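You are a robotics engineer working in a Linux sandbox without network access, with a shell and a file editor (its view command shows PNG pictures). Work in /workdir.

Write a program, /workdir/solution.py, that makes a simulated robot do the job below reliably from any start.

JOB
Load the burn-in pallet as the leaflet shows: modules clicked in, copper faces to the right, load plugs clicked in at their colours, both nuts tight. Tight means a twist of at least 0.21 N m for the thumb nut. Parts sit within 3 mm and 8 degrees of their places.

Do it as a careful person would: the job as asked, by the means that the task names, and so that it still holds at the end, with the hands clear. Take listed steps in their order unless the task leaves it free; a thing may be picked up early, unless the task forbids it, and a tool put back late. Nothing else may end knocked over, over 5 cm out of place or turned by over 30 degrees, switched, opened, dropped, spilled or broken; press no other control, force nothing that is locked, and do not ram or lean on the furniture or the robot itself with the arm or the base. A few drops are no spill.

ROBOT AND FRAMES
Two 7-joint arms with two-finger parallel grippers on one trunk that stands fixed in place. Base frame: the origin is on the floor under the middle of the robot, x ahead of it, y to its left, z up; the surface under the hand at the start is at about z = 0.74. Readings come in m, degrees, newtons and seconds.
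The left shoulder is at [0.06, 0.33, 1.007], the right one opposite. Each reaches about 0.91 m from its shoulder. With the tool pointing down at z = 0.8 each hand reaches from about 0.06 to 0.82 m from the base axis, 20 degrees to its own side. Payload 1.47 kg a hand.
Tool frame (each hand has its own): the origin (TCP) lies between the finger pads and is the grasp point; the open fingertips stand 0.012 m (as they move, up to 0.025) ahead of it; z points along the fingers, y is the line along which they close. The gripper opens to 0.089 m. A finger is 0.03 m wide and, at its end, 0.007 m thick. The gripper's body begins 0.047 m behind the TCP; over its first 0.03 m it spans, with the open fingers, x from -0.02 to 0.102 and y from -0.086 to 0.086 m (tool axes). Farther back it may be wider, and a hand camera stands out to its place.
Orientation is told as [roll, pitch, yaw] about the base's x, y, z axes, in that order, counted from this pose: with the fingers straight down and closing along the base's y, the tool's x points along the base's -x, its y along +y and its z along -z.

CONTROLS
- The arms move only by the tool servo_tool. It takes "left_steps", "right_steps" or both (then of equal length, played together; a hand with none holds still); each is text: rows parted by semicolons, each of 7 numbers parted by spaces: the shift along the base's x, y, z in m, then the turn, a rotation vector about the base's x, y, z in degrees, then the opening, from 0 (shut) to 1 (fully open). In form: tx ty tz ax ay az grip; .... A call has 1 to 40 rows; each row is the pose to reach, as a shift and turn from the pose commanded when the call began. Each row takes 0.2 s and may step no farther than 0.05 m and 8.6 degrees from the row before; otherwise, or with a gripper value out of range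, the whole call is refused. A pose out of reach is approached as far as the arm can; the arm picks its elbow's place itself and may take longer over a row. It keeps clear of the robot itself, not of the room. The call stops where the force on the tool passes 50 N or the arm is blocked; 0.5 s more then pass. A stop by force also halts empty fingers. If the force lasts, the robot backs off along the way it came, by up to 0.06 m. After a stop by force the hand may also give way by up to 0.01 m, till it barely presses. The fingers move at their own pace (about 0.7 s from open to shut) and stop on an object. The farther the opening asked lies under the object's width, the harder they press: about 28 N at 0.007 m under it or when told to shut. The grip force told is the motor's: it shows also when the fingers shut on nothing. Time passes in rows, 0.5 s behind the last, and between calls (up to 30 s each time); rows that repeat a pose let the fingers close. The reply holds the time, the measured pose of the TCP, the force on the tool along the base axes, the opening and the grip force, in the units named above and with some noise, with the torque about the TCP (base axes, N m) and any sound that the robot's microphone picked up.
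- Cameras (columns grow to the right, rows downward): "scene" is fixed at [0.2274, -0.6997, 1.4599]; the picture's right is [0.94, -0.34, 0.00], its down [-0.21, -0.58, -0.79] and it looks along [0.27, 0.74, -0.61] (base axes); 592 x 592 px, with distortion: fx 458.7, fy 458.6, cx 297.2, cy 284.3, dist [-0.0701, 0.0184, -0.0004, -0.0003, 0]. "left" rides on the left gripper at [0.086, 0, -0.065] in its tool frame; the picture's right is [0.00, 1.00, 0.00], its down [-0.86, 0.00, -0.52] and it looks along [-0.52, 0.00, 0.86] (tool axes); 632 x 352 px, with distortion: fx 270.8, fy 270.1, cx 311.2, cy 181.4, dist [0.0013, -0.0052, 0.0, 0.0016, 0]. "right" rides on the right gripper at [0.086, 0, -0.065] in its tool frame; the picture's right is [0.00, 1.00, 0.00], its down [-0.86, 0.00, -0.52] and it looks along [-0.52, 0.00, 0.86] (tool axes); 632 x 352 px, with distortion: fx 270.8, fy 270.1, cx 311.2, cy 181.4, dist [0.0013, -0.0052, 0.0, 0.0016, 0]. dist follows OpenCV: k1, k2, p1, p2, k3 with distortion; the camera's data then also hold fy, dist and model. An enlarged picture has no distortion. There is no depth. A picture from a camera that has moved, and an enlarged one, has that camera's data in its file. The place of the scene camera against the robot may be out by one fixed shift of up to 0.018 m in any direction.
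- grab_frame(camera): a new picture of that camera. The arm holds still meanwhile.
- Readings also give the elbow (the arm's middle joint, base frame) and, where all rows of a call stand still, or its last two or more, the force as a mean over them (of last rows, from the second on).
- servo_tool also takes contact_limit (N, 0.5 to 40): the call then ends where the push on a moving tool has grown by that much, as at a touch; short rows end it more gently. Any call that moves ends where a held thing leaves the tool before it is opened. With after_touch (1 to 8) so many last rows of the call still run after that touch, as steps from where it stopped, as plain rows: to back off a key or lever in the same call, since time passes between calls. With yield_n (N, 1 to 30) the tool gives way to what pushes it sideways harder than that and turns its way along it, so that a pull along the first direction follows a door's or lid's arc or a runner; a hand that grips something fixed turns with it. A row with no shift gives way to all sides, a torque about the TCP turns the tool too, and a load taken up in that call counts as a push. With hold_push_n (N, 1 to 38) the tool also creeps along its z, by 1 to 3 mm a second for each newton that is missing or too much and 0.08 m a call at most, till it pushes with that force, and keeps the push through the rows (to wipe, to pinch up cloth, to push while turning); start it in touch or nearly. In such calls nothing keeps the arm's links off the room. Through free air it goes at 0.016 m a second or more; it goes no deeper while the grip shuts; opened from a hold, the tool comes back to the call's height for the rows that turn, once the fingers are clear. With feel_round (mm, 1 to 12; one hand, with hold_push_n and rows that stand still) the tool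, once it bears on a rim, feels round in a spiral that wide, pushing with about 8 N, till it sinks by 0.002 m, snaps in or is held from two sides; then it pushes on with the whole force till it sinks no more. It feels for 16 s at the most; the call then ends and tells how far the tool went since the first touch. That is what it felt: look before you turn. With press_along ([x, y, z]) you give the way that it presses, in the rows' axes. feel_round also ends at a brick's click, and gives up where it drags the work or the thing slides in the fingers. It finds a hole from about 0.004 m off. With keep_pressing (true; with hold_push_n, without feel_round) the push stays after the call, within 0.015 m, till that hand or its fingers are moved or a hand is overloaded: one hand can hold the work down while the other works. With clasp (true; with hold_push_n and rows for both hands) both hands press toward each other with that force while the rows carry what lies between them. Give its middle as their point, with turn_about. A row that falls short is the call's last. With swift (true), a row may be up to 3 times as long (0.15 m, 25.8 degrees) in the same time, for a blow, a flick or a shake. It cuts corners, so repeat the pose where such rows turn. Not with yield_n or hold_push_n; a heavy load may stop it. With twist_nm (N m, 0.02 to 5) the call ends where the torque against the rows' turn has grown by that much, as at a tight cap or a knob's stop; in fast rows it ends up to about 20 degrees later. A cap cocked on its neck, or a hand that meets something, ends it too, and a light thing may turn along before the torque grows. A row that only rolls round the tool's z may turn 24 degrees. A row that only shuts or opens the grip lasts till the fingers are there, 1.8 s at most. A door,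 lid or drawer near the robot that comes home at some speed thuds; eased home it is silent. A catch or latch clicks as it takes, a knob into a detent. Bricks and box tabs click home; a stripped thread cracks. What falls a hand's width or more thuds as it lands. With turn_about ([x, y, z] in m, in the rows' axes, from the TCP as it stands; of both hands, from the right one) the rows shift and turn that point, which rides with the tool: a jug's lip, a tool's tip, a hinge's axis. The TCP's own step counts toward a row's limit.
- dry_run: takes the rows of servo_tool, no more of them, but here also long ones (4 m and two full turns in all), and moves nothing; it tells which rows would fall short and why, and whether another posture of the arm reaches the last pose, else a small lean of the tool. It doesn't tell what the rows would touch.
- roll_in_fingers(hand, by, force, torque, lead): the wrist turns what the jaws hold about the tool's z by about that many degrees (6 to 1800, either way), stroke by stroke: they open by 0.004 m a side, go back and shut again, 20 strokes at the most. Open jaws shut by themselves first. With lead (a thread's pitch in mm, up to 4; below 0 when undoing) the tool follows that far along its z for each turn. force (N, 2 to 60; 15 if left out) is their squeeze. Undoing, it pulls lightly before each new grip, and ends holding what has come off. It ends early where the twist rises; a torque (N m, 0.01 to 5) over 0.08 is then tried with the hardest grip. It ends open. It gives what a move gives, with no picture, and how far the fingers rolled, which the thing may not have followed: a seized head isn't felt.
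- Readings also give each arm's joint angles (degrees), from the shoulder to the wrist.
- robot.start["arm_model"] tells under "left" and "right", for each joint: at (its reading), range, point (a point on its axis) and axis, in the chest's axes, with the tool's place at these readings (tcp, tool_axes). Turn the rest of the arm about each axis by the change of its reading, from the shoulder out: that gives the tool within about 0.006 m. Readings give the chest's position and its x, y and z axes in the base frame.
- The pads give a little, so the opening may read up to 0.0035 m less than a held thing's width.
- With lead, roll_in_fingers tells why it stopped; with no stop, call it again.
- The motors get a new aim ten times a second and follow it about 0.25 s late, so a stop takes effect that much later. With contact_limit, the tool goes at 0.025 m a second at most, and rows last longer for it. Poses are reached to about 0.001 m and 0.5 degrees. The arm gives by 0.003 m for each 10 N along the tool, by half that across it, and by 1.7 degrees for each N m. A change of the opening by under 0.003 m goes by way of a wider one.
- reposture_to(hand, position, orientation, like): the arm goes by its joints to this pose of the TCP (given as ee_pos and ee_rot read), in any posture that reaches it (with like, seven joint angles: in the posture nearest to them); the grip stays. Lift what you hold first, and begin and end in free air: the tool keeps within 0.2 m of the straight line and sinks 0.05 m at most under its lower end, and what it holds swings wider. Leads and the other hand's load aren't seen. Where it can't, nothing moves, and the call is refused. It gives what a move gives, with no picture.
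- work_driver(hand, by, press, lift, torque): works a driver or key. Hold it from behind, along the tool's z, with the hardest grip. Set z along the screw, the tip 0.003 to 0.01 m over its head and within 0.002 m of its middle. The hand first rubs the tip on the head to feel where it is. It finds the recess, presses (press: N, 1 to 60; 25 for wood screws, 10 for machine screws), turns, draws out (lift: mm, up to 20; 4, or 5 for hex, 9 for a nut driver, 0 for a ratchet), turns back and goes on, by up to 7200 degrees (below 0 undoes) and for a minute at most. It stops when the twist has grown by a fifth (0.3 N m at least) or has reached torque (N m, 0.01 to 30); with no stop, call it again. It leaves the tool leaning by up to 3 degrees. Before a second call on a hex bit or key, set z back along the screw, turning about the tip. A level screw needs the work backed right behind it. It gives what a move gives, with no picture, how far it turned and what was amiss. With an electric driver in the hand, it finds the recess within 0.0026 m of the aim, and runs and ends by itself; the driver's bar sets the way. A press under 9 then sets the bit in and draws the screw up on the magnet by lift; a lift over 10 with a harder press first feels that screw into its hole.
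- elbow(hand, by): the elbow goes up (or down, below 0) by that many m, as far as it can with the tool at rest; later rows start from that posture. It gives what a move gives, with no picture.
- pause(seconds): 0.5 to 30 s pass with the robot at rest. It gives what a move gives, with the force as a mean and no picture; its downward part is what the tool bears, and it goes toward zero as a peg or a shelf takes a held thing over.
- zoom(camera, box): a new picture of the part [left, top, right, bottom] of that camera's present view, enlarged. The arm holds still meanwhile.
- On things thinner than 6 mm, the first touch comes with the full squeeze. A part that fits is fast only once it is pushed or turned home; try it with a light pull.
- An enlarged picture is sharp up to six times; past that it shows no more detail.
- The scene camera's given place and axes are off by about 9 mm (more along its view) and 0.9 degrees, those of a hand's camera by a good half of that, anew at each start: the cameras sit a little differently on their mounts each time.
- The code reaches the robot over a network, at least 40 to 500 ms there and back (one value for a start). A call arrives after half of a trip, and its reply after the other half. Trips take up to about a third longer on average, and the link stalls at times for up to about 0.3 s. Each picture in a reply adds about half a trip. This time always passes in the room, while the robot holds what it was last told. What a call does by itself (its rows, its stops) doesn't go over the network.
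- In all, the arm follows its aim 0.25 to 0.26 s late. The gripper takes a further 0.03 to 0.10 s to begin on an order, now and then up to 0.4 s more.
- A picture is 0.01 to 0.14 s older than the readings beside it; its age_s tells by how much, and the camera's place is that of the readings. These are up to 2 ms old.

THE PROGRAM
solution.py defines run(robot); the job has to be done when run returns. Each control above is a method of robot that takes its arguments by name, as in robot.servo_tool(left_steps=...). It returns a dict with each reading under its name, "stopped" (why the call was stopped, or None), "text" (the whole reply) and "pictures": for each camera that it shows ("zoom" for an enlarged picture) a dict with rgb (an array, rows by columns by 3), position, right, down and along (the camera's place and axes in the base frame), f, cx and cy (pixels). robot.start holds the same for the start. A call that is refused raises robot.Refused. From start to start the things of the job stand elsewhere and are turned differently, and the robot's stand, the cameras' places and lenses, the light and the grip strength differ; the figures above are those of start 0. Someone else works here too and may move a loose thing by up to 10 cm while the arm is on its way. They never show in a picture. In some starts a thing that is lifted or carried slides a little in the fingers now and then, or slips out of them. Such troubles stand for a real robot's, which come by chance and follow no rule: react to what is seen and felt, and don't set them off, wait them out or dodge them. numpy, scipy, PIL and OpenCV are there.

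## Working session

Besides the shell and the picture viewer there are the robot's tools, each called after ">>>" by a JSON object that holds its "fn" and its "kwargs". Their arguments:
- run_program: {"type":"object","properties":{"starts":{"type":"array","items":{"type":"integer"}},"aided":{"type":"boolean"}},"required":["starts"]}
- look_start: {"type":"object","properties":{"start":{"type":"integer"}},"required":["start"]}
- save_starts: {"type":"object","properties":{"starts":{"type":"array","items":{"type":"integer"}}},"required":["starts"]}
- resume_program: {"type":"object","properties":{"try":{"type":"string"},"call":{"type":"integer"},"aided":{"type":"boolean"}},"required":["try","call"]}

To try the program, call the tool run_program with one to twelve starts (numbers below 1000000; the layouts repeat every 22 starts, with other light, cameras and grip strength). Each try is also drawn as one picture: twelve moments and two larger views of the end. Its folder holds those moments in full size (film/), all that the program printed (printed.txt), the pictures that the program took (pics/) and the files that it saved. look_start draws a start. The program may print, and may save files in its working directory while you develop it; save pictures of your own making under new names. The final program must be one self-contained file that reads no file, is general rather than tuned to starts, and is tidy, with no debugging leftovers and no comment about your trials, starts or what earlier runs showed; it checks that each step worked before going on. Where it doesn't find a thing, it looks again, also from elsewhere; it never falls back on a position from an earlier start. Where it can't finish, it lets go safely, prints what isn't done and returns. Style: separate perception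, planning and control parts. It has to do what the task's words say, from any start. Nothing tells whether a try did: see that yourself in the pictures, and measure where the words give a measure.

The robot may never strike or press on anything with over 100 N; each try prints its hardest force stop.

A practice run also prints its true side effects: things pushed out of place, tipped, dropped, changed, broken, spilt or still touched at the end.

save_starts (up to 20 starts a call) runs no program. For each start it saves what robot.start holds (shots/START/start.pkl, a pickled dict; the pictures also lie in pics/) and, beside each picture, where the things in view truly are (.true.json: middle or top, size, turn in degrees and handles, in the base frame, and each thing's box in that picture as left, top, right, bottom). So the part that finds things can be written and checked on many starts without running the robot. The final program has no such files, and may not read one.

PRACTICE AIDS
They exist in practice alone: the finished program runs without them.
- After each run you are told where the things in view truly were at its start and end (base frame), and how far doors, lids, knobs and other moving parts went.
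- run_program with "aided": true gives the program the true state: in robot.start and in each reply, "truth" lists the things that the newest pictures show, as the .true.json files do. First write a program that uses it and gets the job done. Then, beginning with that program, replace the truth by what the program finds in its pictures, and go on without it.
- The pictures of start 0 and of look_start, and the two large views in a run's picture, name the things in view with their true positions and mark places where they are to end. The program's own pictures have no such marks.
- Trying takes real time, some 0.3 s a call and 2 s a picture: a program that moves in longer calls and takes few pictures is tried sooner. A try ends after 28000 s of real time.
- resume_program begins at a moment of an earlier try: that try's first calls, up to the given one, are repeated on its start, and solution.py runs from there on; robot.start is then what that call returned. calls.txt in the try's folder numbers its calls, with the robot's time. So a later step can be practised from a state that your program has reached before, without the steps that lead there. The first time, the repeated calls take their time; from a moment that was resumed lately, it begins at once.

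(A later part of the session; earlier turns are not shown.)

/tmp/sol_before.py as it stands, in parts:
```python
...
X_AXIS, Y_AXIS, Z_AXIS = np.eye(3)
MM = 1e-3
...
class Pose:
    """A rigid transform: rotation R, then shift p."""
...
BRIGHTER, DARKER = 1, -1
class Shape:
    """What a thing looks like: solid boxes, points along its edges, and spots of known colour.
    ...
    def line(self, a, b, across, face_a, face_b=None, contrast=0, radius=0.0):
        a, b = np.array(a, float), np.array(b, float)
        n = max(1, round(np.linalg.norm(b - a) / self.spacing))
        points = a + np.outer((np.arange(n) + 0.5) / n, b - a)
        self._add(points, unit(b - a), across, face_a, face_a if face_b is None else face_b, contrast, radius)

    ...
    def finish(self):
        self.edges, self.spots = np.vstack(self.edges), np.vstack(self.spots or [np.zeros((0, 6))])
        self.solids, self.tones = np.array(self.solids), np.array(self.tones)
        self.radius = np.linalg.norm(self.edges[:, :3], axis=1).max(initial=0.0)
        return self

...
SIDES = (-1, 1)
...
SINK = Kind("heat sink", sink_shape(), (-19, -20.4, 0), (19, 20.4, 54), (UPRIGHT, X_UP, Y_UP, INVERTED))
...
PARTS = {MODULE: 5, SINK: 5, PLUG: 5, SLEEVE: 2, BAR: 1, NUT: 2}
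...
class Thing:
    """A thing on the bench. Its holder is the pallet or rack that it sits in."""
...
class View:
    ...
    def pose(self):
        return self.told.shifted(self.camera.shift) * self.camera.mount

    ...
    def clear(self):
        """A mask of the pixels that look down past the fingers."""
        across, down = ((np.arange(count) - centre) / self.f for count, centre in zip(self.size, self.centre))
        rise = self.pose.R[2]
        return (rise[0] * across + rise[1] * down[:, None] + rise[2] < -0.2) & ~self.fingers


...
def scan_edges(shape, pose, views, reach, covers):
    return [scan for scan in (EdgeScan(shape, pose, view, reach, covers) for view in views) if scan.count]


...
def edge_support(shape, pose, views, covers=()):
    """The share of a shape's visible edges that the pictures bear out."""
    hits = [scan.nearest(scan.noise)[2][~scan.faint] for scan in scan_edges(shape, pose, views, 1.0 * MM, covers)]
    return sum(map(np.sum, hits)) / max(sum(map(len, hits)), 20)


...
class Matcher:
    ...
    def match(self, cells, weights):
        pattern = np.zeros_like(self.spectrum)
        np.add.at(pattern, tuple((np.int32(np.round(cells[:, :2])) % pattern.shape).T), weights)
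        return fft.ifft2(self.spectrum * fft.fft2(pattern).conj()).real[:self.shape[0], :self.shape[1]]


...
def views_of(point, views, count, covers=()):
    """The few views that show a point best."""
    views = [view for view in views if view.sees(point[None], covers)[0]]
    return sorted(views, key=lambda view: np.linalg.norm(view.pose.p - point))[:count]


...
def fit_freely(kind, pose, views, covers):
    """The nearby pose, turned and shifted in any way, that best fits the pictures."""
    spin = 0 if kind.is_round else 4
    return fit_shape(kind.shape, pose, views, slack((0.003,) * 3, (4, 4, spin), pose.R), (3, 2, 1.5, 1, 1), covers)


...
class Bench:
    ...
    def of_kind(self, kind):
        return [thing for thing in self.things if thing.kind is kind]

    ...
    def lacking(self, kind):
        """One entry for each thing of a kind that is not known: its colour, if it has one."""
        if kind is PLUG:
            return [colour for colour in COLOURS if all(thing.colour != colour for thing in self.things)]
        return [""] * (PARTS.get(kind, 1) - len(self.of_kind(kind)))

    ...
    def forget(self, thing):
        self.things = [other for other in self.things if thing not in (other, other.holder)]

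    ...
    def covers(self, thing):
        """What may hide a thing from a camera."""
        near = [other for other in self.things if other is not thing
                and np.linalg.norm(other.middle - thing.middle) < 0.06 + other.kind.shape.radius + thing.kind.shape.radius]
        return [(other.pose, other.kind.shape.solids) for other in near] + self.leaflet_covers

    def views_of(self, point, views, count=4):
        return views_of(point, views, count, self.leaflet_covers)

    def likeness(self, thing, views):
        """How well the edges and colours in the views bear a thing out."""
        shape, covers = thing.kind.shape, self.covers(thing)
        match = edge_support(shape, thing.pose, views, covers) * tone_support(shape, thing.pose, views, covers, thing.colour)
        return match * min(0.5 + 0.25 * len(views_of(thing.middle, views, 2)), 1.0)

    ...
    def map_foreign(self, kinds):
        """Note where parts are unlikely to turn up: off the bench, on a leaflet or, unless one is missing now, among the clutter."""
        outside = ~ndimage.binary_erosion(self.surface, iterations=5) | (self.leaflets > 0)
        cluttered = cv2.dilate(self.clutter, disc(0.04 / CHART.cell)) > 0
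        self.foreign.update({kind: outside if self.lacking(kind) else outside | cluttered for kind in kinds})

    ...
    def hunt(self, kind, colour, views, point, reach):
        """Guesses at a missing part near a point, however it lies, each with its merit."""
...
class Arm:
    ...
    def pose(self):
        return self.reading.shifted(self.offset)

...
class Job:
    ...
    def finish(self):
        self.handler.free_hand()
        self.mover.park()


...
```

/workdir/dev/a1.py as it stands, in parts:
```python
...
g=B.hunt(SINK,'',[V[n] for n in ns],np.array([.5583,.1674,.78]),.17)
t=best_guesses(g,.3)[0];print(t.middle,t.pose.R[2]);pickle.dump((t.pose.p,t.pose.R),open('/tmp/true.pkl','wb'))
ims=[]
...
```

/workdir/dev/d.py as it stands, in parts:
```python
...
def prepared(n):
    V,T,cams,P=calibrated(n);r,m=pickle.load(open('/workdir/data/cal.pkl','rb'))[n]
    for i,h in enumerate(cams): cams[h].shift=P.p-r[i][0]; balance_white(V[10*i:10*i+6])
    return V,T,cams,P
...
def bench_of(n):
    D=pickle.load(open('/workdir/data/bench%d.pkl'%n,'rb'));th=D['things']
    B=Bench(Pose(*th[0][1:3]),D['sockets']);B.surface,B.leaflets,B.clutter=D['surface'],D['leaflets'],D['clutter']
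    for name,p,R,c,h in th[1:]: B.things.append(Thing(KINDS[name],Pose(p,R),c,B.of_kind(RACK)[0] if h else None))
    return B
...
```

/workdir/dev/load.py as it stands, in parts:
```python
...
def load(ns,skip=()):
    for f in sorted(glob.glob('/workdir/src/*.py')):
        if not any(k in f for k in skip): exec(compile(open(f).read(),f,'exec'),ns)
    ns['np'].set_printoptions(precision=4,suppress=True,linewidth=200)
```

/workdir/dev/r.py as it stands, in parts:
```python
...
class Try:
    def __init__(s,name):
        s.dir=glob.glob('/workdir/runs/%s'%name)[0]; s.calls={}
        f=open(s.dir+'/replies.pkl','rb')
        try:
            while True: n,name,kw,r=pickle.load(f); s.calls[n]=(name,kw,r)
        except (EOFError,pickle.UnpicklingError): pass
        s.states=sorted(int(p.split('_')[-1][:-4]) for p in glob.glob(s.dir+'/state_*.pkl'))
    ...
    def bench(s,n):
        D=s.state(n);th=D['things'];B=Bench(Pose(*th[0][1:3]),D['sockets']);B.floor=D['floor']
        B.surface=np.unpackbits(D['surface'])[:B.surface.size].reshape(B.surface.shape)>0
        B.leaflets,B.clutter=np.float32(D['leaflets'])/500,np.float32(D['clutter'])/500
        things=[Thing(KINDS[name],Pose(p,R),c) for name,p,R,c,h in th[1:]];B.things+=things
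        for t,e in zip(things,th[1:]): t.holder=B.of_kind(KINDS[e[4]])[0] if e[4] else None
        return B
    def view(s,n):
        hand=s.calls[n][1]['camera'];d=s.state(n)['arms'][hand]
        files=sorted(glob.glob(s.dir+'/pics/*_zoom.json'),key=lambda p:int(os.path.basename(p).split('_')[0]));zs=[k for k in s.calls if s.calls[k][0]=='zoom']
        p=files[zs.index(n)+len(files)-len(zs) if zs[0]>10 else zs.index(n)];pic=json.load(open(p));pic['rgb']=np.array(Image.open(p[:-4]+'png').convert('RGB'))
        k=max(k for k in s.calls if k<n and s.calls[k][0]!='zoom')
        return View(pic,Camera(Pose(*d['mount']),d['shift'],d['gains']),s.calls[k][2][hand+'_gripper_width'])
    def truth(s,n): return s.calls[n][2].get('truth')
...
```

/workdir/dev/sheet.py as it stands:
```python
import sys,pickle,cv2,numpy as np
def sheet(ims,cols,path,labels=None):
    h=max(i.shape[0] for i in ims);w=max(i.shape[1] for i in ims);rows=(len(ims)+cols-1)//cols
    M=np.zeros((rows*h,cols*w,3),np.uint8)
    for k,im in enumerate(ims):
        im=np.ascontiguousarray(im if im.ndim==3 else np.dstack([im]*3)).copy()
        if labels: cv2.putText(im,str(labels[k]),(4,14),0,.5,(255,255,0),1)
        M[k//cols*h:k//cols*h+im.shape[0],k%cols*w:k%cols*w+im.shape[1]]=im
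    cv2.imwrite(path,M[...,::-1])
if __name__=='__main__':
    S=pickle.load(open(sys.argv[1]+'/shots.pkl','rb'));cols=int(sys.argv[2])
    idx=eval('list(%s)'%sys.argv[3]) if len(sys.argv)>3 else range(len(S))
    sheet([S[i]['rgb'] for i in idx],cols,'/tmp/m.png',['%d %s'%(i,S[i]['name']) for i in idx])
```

View /tmp/m.png

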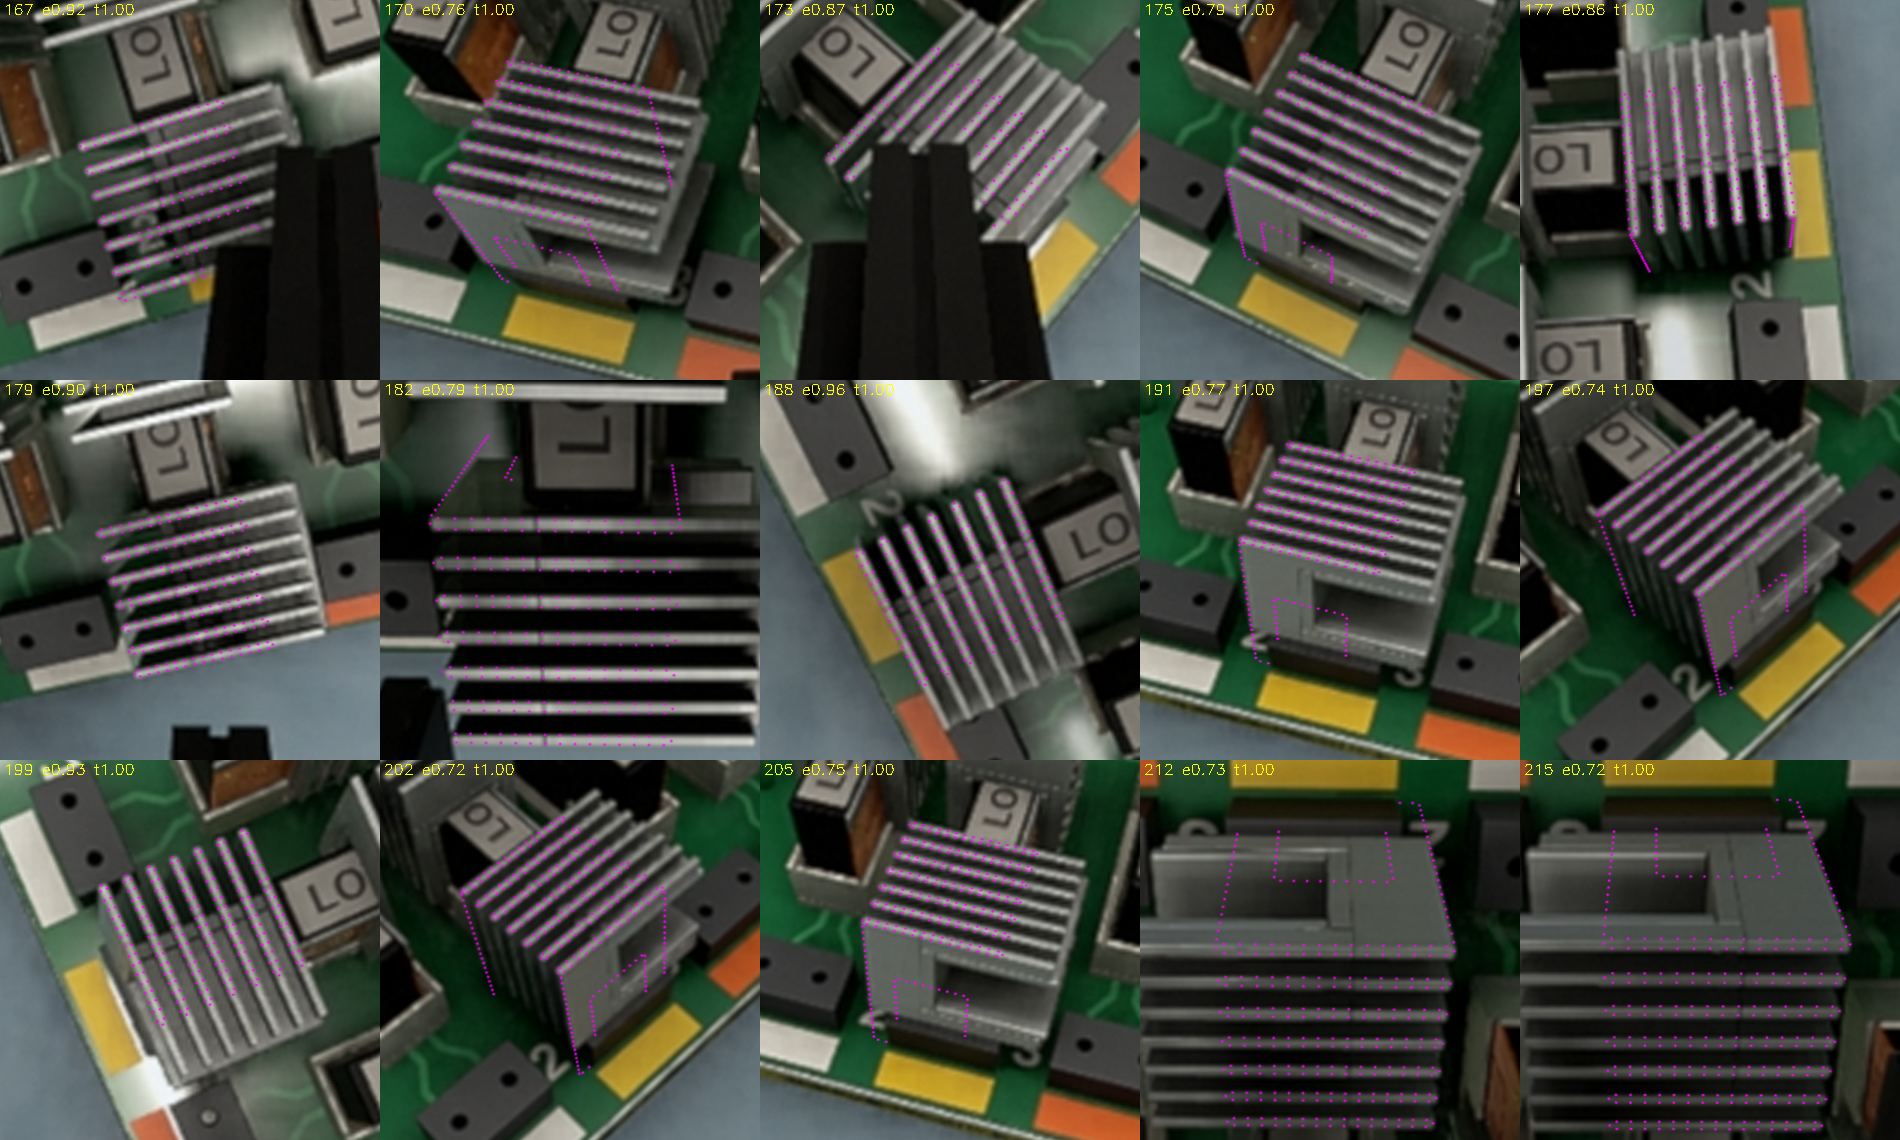

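```bash
cd /workdir/dev && cat w3.py; cat load.py; cd ..; grep -c "= hunt  heat sink" runs/*/log.txt | grep -v ':0'; cat src/30_views.py | sed -n '1,200p' | grep -n "WEAK_EDGE\|def \|TONES" 
```

```text
"""Collect hunt guesses on the recorded view sets of the nut hunts."""
from r import *
import re
TRUE={'021_start2':np.array([.5524,.1557,.7541]),'021_start3':np.array([.4718,.0378,.7538])}
def groups(name):
    out=[];zs=[];prev=[];sweep=[]
    for l in open('/workdir/runs/%s/log.txt'%name):
        m=re.match(r'  #(\d+) zoom',l)
        if m: zs.append(int(m[1]))
        m=re.match(r'  = hunt  thumb nut at \[(.*?)\] reach (\S+) views (\d)',l)
        if m:
            p=np.array(m[1].split(),float)/1e3;reach=float(m[2])
            if reach==.1:
                if zs: sweep=zs[-12:];prev=sweep;zs=[]
                out.append((p,reach,sweep,None))
            elif reach==.17: prev=zs[-3:];zs=[];out.append((p,reach,prev,None))
            else: out.append((p,reach,zs[-3:],prev));zs=[]
    return out
def views_for(T,B,g,cache={}):
    p,reach,zs,prev=g
    get=lambda ns:[cache.get((T.dir,n)) or cache.setdefault((T.dir,n),T.view(n)) for n in ns]
    if reach==.1: return B.views_of(p,get(zs))
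    return get(zs)+(B.views_of(p,get(prev),2) if prev else [])
def bench_for(T,name):
    B=T.bench(440 if '2' in name[-1] else 530)
    return B
if __name__=='__main__':
    name=sys.argv[1];T=Try(name);B=bench_for(T,name);print([t.middle for t in B.of_kind(NUT)],T.states[-8:])
    G=groups(name);print(len(G));res=[];seen=set()
    reliefs=cv2.erode(B.relief(0.0,clutter=False),disc(3)),B.relief(0.004)
    for k,g in enumerate(G):
        key=(tuple(np.round(g[0][:2]/.03)),g[1])
        if key in seen: continue
        seen.add(key);V=views_for(T,B,g);t0=time.time();p,reach=g[:2]
        poses=Hunt(NUT,'',V,*reliefs,B.floor).likely_poses(Chart(p-reach,p+reach,.004))
        fits=[fit_freely(NUT,q,V,B.covers(Thing(NUT,q))) for q in poses]
        ls=[B.likeness(Thing(NUT,q),V) for q in fits];ds=[np.linalg.norm(q(NUT.middle)-TRUE[name]) for q in fits]
        res.append((g,[(q.p,q.R) for q in fits]))
        tr=[(l,i) for i,(l,d) in enumerate(zip(ls,ds)) if d<.006];fl=[(l,i) for i,(l,d) in enumerate(zip(ls,ds)) if d>.02]
        print(k,(p[:2]*1e3).round(),reach,len(V),'inside' if np.abs(p-TRUE[name])[:2].max()<reach else '','true %.2f #%d'%max(tr) if tr else '-','false %.2f at %s'%(max(fl)[0],(fits[max(fl)[1]](NUT.middle)*1e3).round()) if fl else '','%.0fs'%(time.time()-t0),flush=True)
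    pickle.dump(res,open('/tmp/guess_%s.pkl'%name,'wb'))
"""Executes the source parts into the importing module (development)."""
import os,glob
os.environ['OPENBLAS_NUM_THREADS']='1'
def load(ns,skip=()):
    for f in sorted(glob.glob('/workdir/src/*.py')):
        if not any(k in f for k in skip): exec(compile(open(f).read(),f,'exec'),ns)
    ns['np'].set_printoptions(precision=4,suppress=True,linewidth=200)
runs/018_start4/log.txt:2
runs/019_start11/log.txt:6
runs/019_start14/log.txt:2
runs/019_start15/log.txt:39
runs/020_start16/log.txt:4
runs/020_start18/log.txt:2
runs/021_start1/log.txt:2
runs/021_start3/log.txt:2
runs/021_start7/log.txt:2
runs/028_start12/log.txt:40
runs/028_start9/log.txt:6
runs/031_start9903/log.txt:82
7:WEAK_EDGE = 3.0
10:TONES = {
23:MIXED_TONES = {"plug": (*COLOURS, "grey"), "metal": ("grey", "black", "dull")}
26:def own_tone(tone, colour):
31:def has_tone(hsv, tone):
32:    if tone in MIXED_TONES:
33:        return np.any([has_tone(hsv, part) for part in MIXED_TONES[tone]], axis=0)
34:    low, high = np.transpose(TONES[tone])
38:def edge_directions(image):
42:    return (dd - aa + 2j * da) / (dd + aa + 3 * (2 * WEAK_EDGE) ** 2)
56:    def __init__(self, picture, camera, width):
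64:    def pose(self):
68:    def tool(self):
72:    def level(self):
75:    def project(self, points):
81:    def lift(self, pixels, height):
86:    def sees(self, points, covers=()):
95:    def sample(self, image, pixels):
98:    def balanced(self, rgb):
106:    def smooth(self):
110:    def hsv(self):
114:    def edge_pixels(self):
117:    def cells(self, points):
122:    def lookup(self, values, points):
125:    def across(self, points, tangents):
130:    def edge_agreement(self, directions, points, tangents):
135:    def colours_at(self, points):
138:    def outline(self, corners):
144:    def fingers(self):
148:    def clear(self):
155:def balance_white(views):
165:def viewing_pose(target, distance, yaw, tilt, rise=0.0):
```

```bash
cd /workdir/dev && cat > hs.py <<'E'
"""Replays the recorded sink hunts against the truth."""
from r import *
import re
def groups(name,what):
    out=[];zs=[];prev=[]
    for l in open('/workdir/runs/%s/log.txt'%name):
        m=re.match(r'  #(\d+) zoom',l)
        if m: zs.append(int(m[1]))
        m=re.match(r'  = hunt \w* %s at \[(.*?)\] reach (\S+) views (\d)'%what,l)
        if m:
            p=np.array(m[1].split(),float)/1e3;reach=float(m[2])
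            if reach==.1:
                if zs: sweep=zs[-12:];prev=sweep;zs=[]
                out.append((p,reach,sweep,None))
            elif reach==.17: prev=zs[-3:] or prev;zs=[];out.append((p,reach,prev,None))
            else: out.append((p,reach,zs[-3:],prev));zs=[]
    return out
def cases(name,kind=None,empty=False):
    kind=kind or SINK;T=Try(name);cache={}
    get=lambda ns:[cache.get(n) or cache.setdefault(n,T.view(n)) for n in ns]
    for p,reach,zs,prev in groups(name,kind.name):
        if not zs: continue
        tr={}
        for n in zs:
            for t in T.truth(n) or []:
                if kind.name in t['name']: tr[tuple(np.round(np.array(t['centre'])/.01))]=t
        B=T.bench(zs[0]);now=B.clutter;B.clutter=T.bench(0).clutter;B.map_foreign(PARTS);B.clutter=now
        near=lambda x,t:np.linalg.norm(x.middle-t['centre'])<.004
        lost=[t for t in tr.values() if not any(near(x,t) for x in B.of_kind(kind)) and np.abs(t['centre']-p)[:2].max()<reach+.005]
        if bool(lost)==empty: continue
        bad=[x for x in B.of_kind(kind) if x.holder is None and not any(near(x,t) for t in tr.values())]
        for x in bad: B.forget(x)
        if not B.lacking(kind): continue
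        if len(cache)>20: cache.clear()
        V=B.views_of(p,get(zs)) if reach==.1 else get(zs)+(B.views_of(p,get(prev),2) if prev else [])
        yield zs[0],B,V,p,reach,lost[0] if lost else None
RUNS='018_start4 019_start11 019_start14 019_start15 020_start16 020_start18 021_start1 021_start3 021_start7 028_start12 028_start9 031_start9903'.split()
if __name__=='__main__':
    for name in sys.argv[1:]:
        for n,B,V,p,reach,t in cases(name):
            r=B.hunt(SINK,'',V,p,reach)
            ok=lambda x:np.linalg.norm(x.middle-t['centre'])<.0035 and abs(np.degrees(np.arccos(np.clip(x.pose.R[2,2],-1,1)))-t['tilt'])<15
            a=max([m for m,x in r if ok(x)],default=0);b=max([(m,i) for i,(m,x) in enumerate(r) if not ok(x)],default=(0,-1))
            x=r[b[1]][1] if r else None
            print(name,n,reach,'tilt %3d z%.0f'%(t['tilt'],t['centre'][2]*1e3),'true %.2f false %.2f'%(a,b[0]),'OK ' if a>b[0] and a>.57 else 'BAD' if b[0]>.57 and b[0]>a else '-- ',((x.middle-t['centre'])*1e3).round() if x else '',x.pose.R[2].round(1) if x else '',flush=True)
E
export OMP_NUM_THREADS=1; (python3 -u hs.py 031_start9903 > /tmp/h0a.txt 2>&1 &  python3 -u hs.py 018_start4 019_start11 019_start14 019_start15 020_start16 020_start18 021_start1 021_start3 021_start7 028_start12 028_start9 > /tmp/h0b.txt 2>&1; wait); cat /tmp/h0a.txt /tmp/h0b.txt
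```

```text
031_start9903 167 0.17 tilt  90 z788 true 0.00 false 0.51 --  [-2. -6.  3.] [ 0.  -0.2  1. ]
031_start9903 175 0.04 tilt  90 z788 true 0.00 false 0.51 --  [ 27. -10.  37.] [ 1.   0.3 -0. ]
031_start9903 188 0.17 tilt  90 z788 true 0.64 false 0.81 BAD [-0.  8. -8.] [-0.   0.1  1. ]
031_start9903 199 0.04 tilt  90 z788 true 0.60 false 0.43 OK  [29. 22. 26.] [ 1.   0.1 -0.1]
031_start9903 223 0.17 tilt  90 z788 true 0.65 false 0.66 BAD [26. -8. 23.] [1. 0. 0.]
031_start9903 234 0.04 tilt  90 z788 true 0.63 false 0.56 OK  [26. -7. 23.] [1. 0. 0.]
031_start9903 252 0.17 tilt  90 z788 true 0.00 false 0.66 BAD [-8. -1. -1.] [0.  0.2 1. ]
031_start9903 260 0.04 tilt  90 z788 true 0.72 false 0.59 OK  [-2. 14. -5.] [-0.3 -0.2  0.9]
031_start9903 274 0.17 tilt  90 z788 true 0.68 false 0.63 OK  [-1. 17. -8.] [0.  0.2 1. ]
031_start9903 280 0.04 tilt  90 z788 true 0.65 false 0.81 BAD [-1.  9. -8.] [-0.  -0.2  1. ]
031_start9903 302 0.17 tilt  90 z788 true 0.60 false 0.60 OK  [ 26. -10.  19.] [1. 0. 0.]
031_start9903 313 0.04 tilt  90 z788 true 0.64 false 0.85 BAD [-1.  8. -8.] [-0.  -0.1  1. ]
031_start9903 330 0.17 tilt  90 z788 true 0.63 false 0.61 OK  [23. -8. 18.] [1.  0.3 0. ]
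031_start9903 337 0.04 tilt  90 z788 true 0.64 false 0.88 BAD [-0.  8. -8.] [-0.  -0.1  1. ]
031_start9903 351 0.17 tilt  90 z788 true 0.61 false 0.51 OK  [-8.  5.  1.] [ 0.  -0.2  1. ]
031_start9903 362 0.04 tilt  90 z788 true 0.65 false 0.79 BAD [-0.  4. -9.] [0.  0.1 1. ]
031_start9903 405 0.1 tilt  90 z788 true 0.00 false 0.65 BAD [ 1.  1. -8.] [-0.1 -0.3  0.9]
031_start9903 441 0.04 tilt  90 z788 true 0.48 false 0.61 BAD [-7.  9. -7.] [0.  0.1 1. ]
031_start9903 476 0.17 tilt  90 z788 true 0.61 false 0.54 OK  [27.  1. 34.] [1.  0.2 0. ]
031_start9903 487 0.04 tilt  90 z788 true 0.70 false 0.85 BAD [-0.  8. -8.] [0.  0.1 1. ]
031_start9903 495 0.17 tilt  90 z788 true 0.00 false 0.45 --  [ 29. -90.  51.] [-0.6  0.8 -0.2]
031_start9903 553 0.1 tilt  90 z788 true 0.63 false 0.65 BAD [ 3.  8. -8.] [-0.  -0.3  1. ]
031_start9903 595 0.04 tilt  90 z788 true 0.62 false 0.63 BAD [-7.  8. -7.] [-0.  -0.1  1. ]
Traceback (most recent call last):
  File "/workdir/dev/hs.py", line 40, in <module>
    for n,B,V,p,reach,t in cases(name):
                           ~~~~~^^^^^^
  File "/workdir/dev/hs.py", line 35, in cases
    V=B.views_of(p,get(zs)) if reach==.1 else get(zs)+(B.views_of(p,get(prev),2) if prev else [])
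                                              ~~~^^^^
  File "/workdir/dev/hs.py", line 20, in <lambda>
    get=lambda ns:[cache.get(n) or cache.setdefault(n,T.view(n)) for n in ns]
                                                      ~~~~~~^^^
  File "/workdir/dev/r.py", line 25, in view
    p=files[zs.index(n)+len(files)-len(zs) if zs[0]>10 else zs.index(n)];pic=json.load(open(p));pic['rgb']=np.array(Image.open(p[:-4]+'png').convert('RGB'))
      ~~~~~^^^^^^^^^^^^^^^^^^^^^^^^^^^^^^^^^^^^^^^^^^^^^^^^^^^^^^^^^^^^^
IndexError: list index out of range
```

```bash
cd /workdir && for r in 018_start4 019_start11 019_start14 019_start15 020_start16 020_start18 021_start1 021_start3 021_start7 028_start12 028_start9; do echo $r $(ls runs/$r/pics/*zoom.png 2>/dev/null| wc -l) $(grep -c ' zoom ' runs/$r/log.txt); done; ls runs | tr '\n' ' '; ls data | head -5
```

```text
018_start4 0 151
019_start11 0 163
019_start14 0 158
019_start15 0 186
020_start16 0 139
020_start18 0 122
021_start1 0 175
021_start3 0 335
021_start7 0 157
028_start12 0 254
028_start9 0 223
002_start0 003_start0 004_start0 004_start3 005_start22 006_start22 007_start22 008_start22 009_start22 010_start22 011_start1 011_start2 011_start3 011_start4 011_start5 011_start6 012_start0 012_start10 012_start11 012_start12 012_start13 012_start14 012_start15 012_start16 012_start17 012_start7 012_start8 012_start9 013_start18 013_start19 014_start16 014_start4 015_start3 015_start4 016_start0 016_start3 017_start0 017_start1 017_start2 017_start3 017_start4 017_start5 018_start0 018_start4 018_start6 018_start7 018_start8 018_start9 019_start10 019_start11 019_start12 019_start13 019_start14 019_start15 020_start0 020_start16 020_start17 020_start18 020_start19 020_start6 021_start1 021_start12 021_start2 021_start3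 021_start5 021_start7 022_start11 022_start14 022_start17 022_start2 022_start3 022_start8 023_start101 023_start20 023_start202 023_start21 023_start303 023_start404 024_start1104 024_start3318 024_start4405 024_start5514 024_start6606 025_start4405 026_start4405 027_start4405 028_start12 028_start9 029_start11007 029_start12109 029_start2222 029_start7701 029_start8802 029_start9903 030_start13210 030_start14311 030_start15412 030_start16515 030_start17616 030_start22005 031_start14311 031_start9903 bench0.pkl
bench1.pkl
bench10.pkl
bench11.pkl
bench12.pkl
```

```bash
cd /workdir && mkdir -p keep && cp -al runs/031_* runs/030_* runs/029_* keep/ 2>&1 | head -2; ls keep/029_start7701/pics | wc -l; sed -i "s#s.dir=glob.glob('/workdir/runs/%s'%name)\[0\]#s.dir=(glob.glob('/workdir/keep/%s'%name)+glob.glob('/workdir/runs/%s'%name))[0]#" dev/r.py; cd dev; cat > a2.py <<'E'
from hs import *
def part(which):
    s=Shape(2.5);s.solids=list(SINK.shape.solids)
    if which=='out':
        e=SINK.shape.edges;s.edges=[e[e[:,15]==0]]
    for y in 6.5*np.arange(-3,4):
        for side in SIDES:
            f=y+side*.9
            if which=='top': s.line((-19,f,54),(19,f,54),side*Y_AXIS,Z_AXIS,side*Y_AXIS,DARKER)
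            for x in (-19,19):
                if which=='side': s.line((x,f,0),(x,f,54),side*Y_AXIS,np.sign(x)*X_AXIS,None,DARKER)
                if which=='side0': s.line((x,f,0),(x,f,54),side*Y_AXIS,np.sign(x)*X_AXIS,None,0)
    return s.finish()
PARTS_={w:part(w) for w in('out','top','side','side0')}
def rep(pose,V,c):
    return ' '.join('%s %.2f(%d)'%(w,edge_support(s,pose,V,c),sum((~k.faint).sum() for k in scan_edges(s,pose,V,MM,c))) for w,s in PARTS_.items())
if __name__=='__main__':
    W=Pose(*pickle.load(open('/tmp/true.pkl','rb')));TP=None
    for n,B,V,p,reach,t in cases('031_start9903'):
        if n<188 or n>340 and n<487: continue
        if TP is None:
            r=B.hunt(SINK,'',V,p,reach);TP=max([(m,i,x) for i,(m,x) in enumerate(r) if np.linalg.norm(x.middle-t['centre'])<.002])[2].pose
        c=B.covers(Thing(SINK,TP))
        print(n,'TRUE ',rep(fit_freely(SINK,TP,V,c),V,c),'| WRONG',rep(fit_freely(SINK,W,V,c),V,c))
    for n in range(0,22,3):
        V,T,cams,P=prepared(n);S=V[:6]+V[10:16];B=bench_of(n)
        for t in B.of_kind(SINK): print(n,'%.2f'%B.likeness(t,B.views_of(t.middle,S)),rep(t.pose,B.views_of(t.middle,S),B.covers(t)))
E
OMP_NUM_THREADS=1 python3 -u a2.py
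```

```text
250
188 TRUE  out 0.79(218) top 0.50(237) side 0.88(924) side0 0.88(924) | WRONG out 0.42(155) top 0.91(630) side 0.37(303) side0 0.46(303)
199 TRUE  out 0.79(337) top 0.47(492) side 0.88(1540) side0 0.89(1540) | WRONG out 0.38(247) top 0.92(1050) side 0.36(606) side0 0.45(606)
223 TRUE  out 0.79(218) top 0.53(237) side 0.87(924) side0 0.88(924) | WRONG out 0.37(164) top 0.90(630) side 0.37(301) side0 0.45(301)
234 TRUE  out 0.79(337) top 0.51(460) side 0.88(1540) side0 0.88(1540) | WRONG out 0.35(263) top 0.91(1050) side 0.37(604) side0 0.45(604)
252 TRUE  out 0.85(163) top 0.74(237) side 0.89(924) side0 0.90(924) | WRONG out 0.50(112) top 0.92(630) side 0.56(302) side0 0.57(302)
260 TRUE  out 0.81(304) top 0.65(447) side 0.88(1540) side0 0.89(1540) | WRONG out 0.45(204) top 0.92(1050) side 0.46(604) side0 0.51(604)
274 TRUE  out 0.74(220) top 0.12(153) side 0.92(924) side0 0.92(924) | WRONG out 0.40(165) top 0.95(630) side 0.18(265) side0 0.36(265)
280 TRUE  out 0.72(333) top 0.50(285) side 0.85(1540) side0 0.85(1540) | WRONG out 0.41(264) top 0.92(1050) side 0.29(563) side0 0.42(563)
302 TRUE  out 0.75(248) top 0.46(268) side 0.87(924) side0 0.87(924) | WRONG out 0.40(168) top 0.90(630) side 0.35(301) side0 0.43(301)
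313 TRUE  out 0.79(330) top 0.50(317) side 0.91(1540) side0 0.91(1540) | WRONG out 0.45(219) top 0.93(1050) side 0.37(569) side0 0.51(569)
330 TRUE  out 0.71(202) top 0.56(237) side 0.83(924) side0 0.83(924) | WRONG out 0.42(155) top 0.89(630) side 0.39(302) side0 0.48(302)
337 TRUE  out 0.74(224) top 0.56(247) side 0.89(1540) side0 0.90(1540) | WRONG out 0.56(174) top 0.93(1050) side 0.39(465) side0 0.53(465)
487 TRUE  out 0.80(324) top 0.58(297) side 0.91(1540) side0 0.91(1540) | WRONG out 0.42(244) top 0.94(1050) side 0.44(302) side0 0.52(302)
495 TRUE  out 0.68(227) top 0.30(106) side 0.89(848) side0 0.89(848) | WRONG out 0.40(146) top 0.92(580) side 0.16(523) side0 0.33(523)
553 TRUE  out 0.66(189) top 0.64(234) side 0.76(989) side0 0.77(989) | WRONG out 0.46(139) top 0.81(717) side 0.30(748) side0 0.37(748)
595 TRUE  out 0.73(285) top 0.51(286) side 0.88(1359) side0 0.88(1359) | WRONG out 0.42(225) top 0.90(932) side 0.40(302) side0 0.49(302)
0 0.82 out 0.73(200) top 0.84(725) side 0.71(616) side0 0.75(616)
0 0.82 out 0.67(292) top 0.89(578) side 0.68(702) side0 0.74(702)
0 0.81 out 0.80(246) top 0.83(704) side 0.52(841) side0 0.67(841)
0 0.79 out 0.82(194) top 0.83(420) side 0.41(308) side0 0.59(308)
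0 0.76 out 0.75(208) top 0.82(630) side 0.56(616) side0 0.67(616)
3 0.87 out 0.79(261) top 0.89(840) side 0.63(312) side0 0.70(312)
3 0.78 out 0.71(202) top 0.87(840) side 0.61(622) side0 0.69(622)
3 0.75 out 0.82(172) top 0.79(420) side 0.48(567) side0 0.62(567)
3 0.72 out 0.77(185) top 0.82(630) side 0.60(616) side0 0.70(616)
3 0.63 out 0.71(157) top 0.72(780) side 0.61(616) side0 0.68(616)
6 0.78 out 0.83(222) top 0.77(840) side 0.31(616) side0 0.49(616)
6 0.77 out 0.85(194) top 0.82(420) side 0.61(308) side0 0.77(308)
6 0.76 out 0.75(195) top 0.77(527) side 0.40(612) side0 0.51(612)
6 0.72 out 0.71(268) top 0.80(629) side 0.53(616) side0 0.66(616)
6 0.72 out 0.72(176) top 0.73(420) side 0.52(616) side0 0.64(616)
9 0.88 out 0.76(224) top 0.92(698) side 0.64(500) side0 0.74(500)
9 0.87 out 0.82(172) top 0.89(420) side 0.00(0) side0 0.00(0)
9 0.84 out 0.82(286) top 0.85(746) side 0.48(880) side0 0.62(880)
9 0.81 out 0.77(235) top 0.91(710) side 0.58(604) side0 0.68(604)
9 0.75 out 0.65(111) top 0.87(420) side 0.71(308) side0 0.75(308)
12 0.84 out 0.84(221) top 0.85(703) side 0.50(604) side0 0.63(604)
12 0.83 out 0.80(136) top 0.84(420) side 0.40(616) side0 0.57(616)
12 0.79 out 0.78(269) top 0.80(630) side 0.62(616) side0 0.70(616)
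12 0.76 out 0.77(133) top 0.87(420) side 0.59(308) side0 0.70(308)
12 0.74 out 0.73(212) top 0.84(800) side 0.47(785) side0 0.57(785)
15 0.79 out 0.79(262) top 0.79(810) side 0.39(616) side0 0.54(616)
15 0.73 out 0.74(271) top 0.73(472) side 0.30(552) side0 0.49(552)
15 0.72 out 0.81(222) top 0.72(840) side 0.33(616) side0 0.47(616)
15 0.66 out 0.78(182) top 0.73(840) side 0.50(616) side0 0.61(616)
15 0.57 out 0.61(194) top 0.69(420) side 0.42(616) side0 0.52(616)
18 0.87 out 0.84(133) top 0.88(420) side 0.51(616) side0 0.65(616)
18 0.86 out 0.86(208) top 0.90(763) side 0.43(454) side0 0.60(454)
18 0.85 out 0.83(157) top 0.92(815) side 0.58(616) side0 0.68(616)
18 0.85 out 0.78(324) top 0.88(795) side 0.56(616) side0 0.67(616)
18 0.74 out 0.74(222) top 0.90(840) side 0.69(616) side0 0.77(616)Traceback (most recent call last):
  File "/workdir/dev/a2.py", line 26, in <module>
    V,T,cams,P=prepared(n);S=V[:6]+V[10:16];B=bench_of(n)
               ~~~~~~~~^^^
  File "/workdir/dev/d.py", line 21, in prepared
    V,T,cams,P=calibrated(n);r,m=pickle.load(open('/workdir/data/cal.pkl','rb'))[n]
               ~~~~~~~~~~^^^
  File "/workdir/dev/d.py", line 17, in calibrated
    V,T,cams=data(n);r,m=pickle.load(open('/workdir/data/cal.pkl','rb'))[n]
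             ~~~~^^^
  File "/workdir/dev/d.py", line 7, in data
    S=pickle.load(open('/workdir/data/shots%d.pkl'%n,'rb'));T=pickle.load(open('/workdir/data/truth%d.pkl'%n,'rb'))
                  ~~~~^^^^^^^^^^^^^^^^^^^^^^^^^^^^^^^^^^^^
FileNotFoundError: [Errno 2] No such file or directory: '/workdir/data/shots21.pkl'
```

```bash
cd /workdir && cat dev/ed.py && grep -n "edges_from\|faint" src/*.py dev/d.py | cut -c1-170
```

```text
"""Small text-editing helpers (development)."""
def sub(f,a,b):
    f='/workdir/'+f;s=open(f).read(); assert s.count(a)==1,(f,s.count(a),a); open(f,'w').write(s.replace(a,b))
def between(f,a,b,new):
    f='/workdir/'+f;s=open(f).read(); assert s.count(a)==1,(f,s.count(a),a); i=s.index(a); j=s.index(b,i+1) if b else len(s); open(f,'w').write(s[:i]+new+s[j:])
src/20_shapes.py:22:    def _add(self, points, tangents, across, face_a, face_b, contrast, radius=0.0, faint=False):
src/20_shapes.py:25:        self.edges.append(np.hstack(vectors + [np.tile((contrast, radius * MM, faint), (n, 1))]))
src/20_shapes.py:42:    def circle(self, centre, radius, face=Z_AXIS, contrast=0, faint=False):
src/20_shapes.py:45:        self._add(centre + radius * out, np.cross(face, out), out, face, face, contrast, faint=faint)
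src/20_shapes.py:87:    def edges_from(self, eye):
src/20_shapes.py:88:        """The edge points that an eye (in the shape's frame) sees: points, tangents, across, contrast, faint."""
src/20_shapes.py:90:        contrast, radius, faint = self.edges[:, 15:].T
src/20_shapes.py:101:        return points[keep], tangents[keep], across[keep], contrast[keep], (is_crease | (faint > 0))[keep]
src/21_things.py:44:        shape.circle((x, y, RACK_TOP), 3.0, contrast=BRIGHTER, faint=True)
src/21_things.py:114:        shape.circle((0, 0, z), 4.8, face, BRIGHTER, faint=True)
src/32_fit.py:23:        points, tangents, across, contrast, faint = shape.edges_from(pose.inverse()(camera.p))
src/32_fit.py:28:        points, self.faint = pose(points[seen]), faint[seen]
src/32_fit.py:110:    hits = [scan.nearest(scan.noise)[2][~scan.faint] for scan in scan_edges(shape, pose, views, 1.0 * MM, covers)]
src/34_detect.py:76:    points, tangents, *_ = kind.shape.edges_from(pose.inverse()(100 * Z_AXIS))
src/35_hunt.py:24:        points, tangents, _, _, faint = kind.shape.edges_from(eye)
src/35_hunt.py:28:        aspects.append((thinned(points[~faint] - kind.middle, 40), thinned(tangents[~faint], 40), thinned(spots - kind.middle, 12),
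dev/d.py:13:        P=pose(shape.edges_from(pose.inverse()(view.pose.p))[0]);P=P[view.sees(P,covers)]
```

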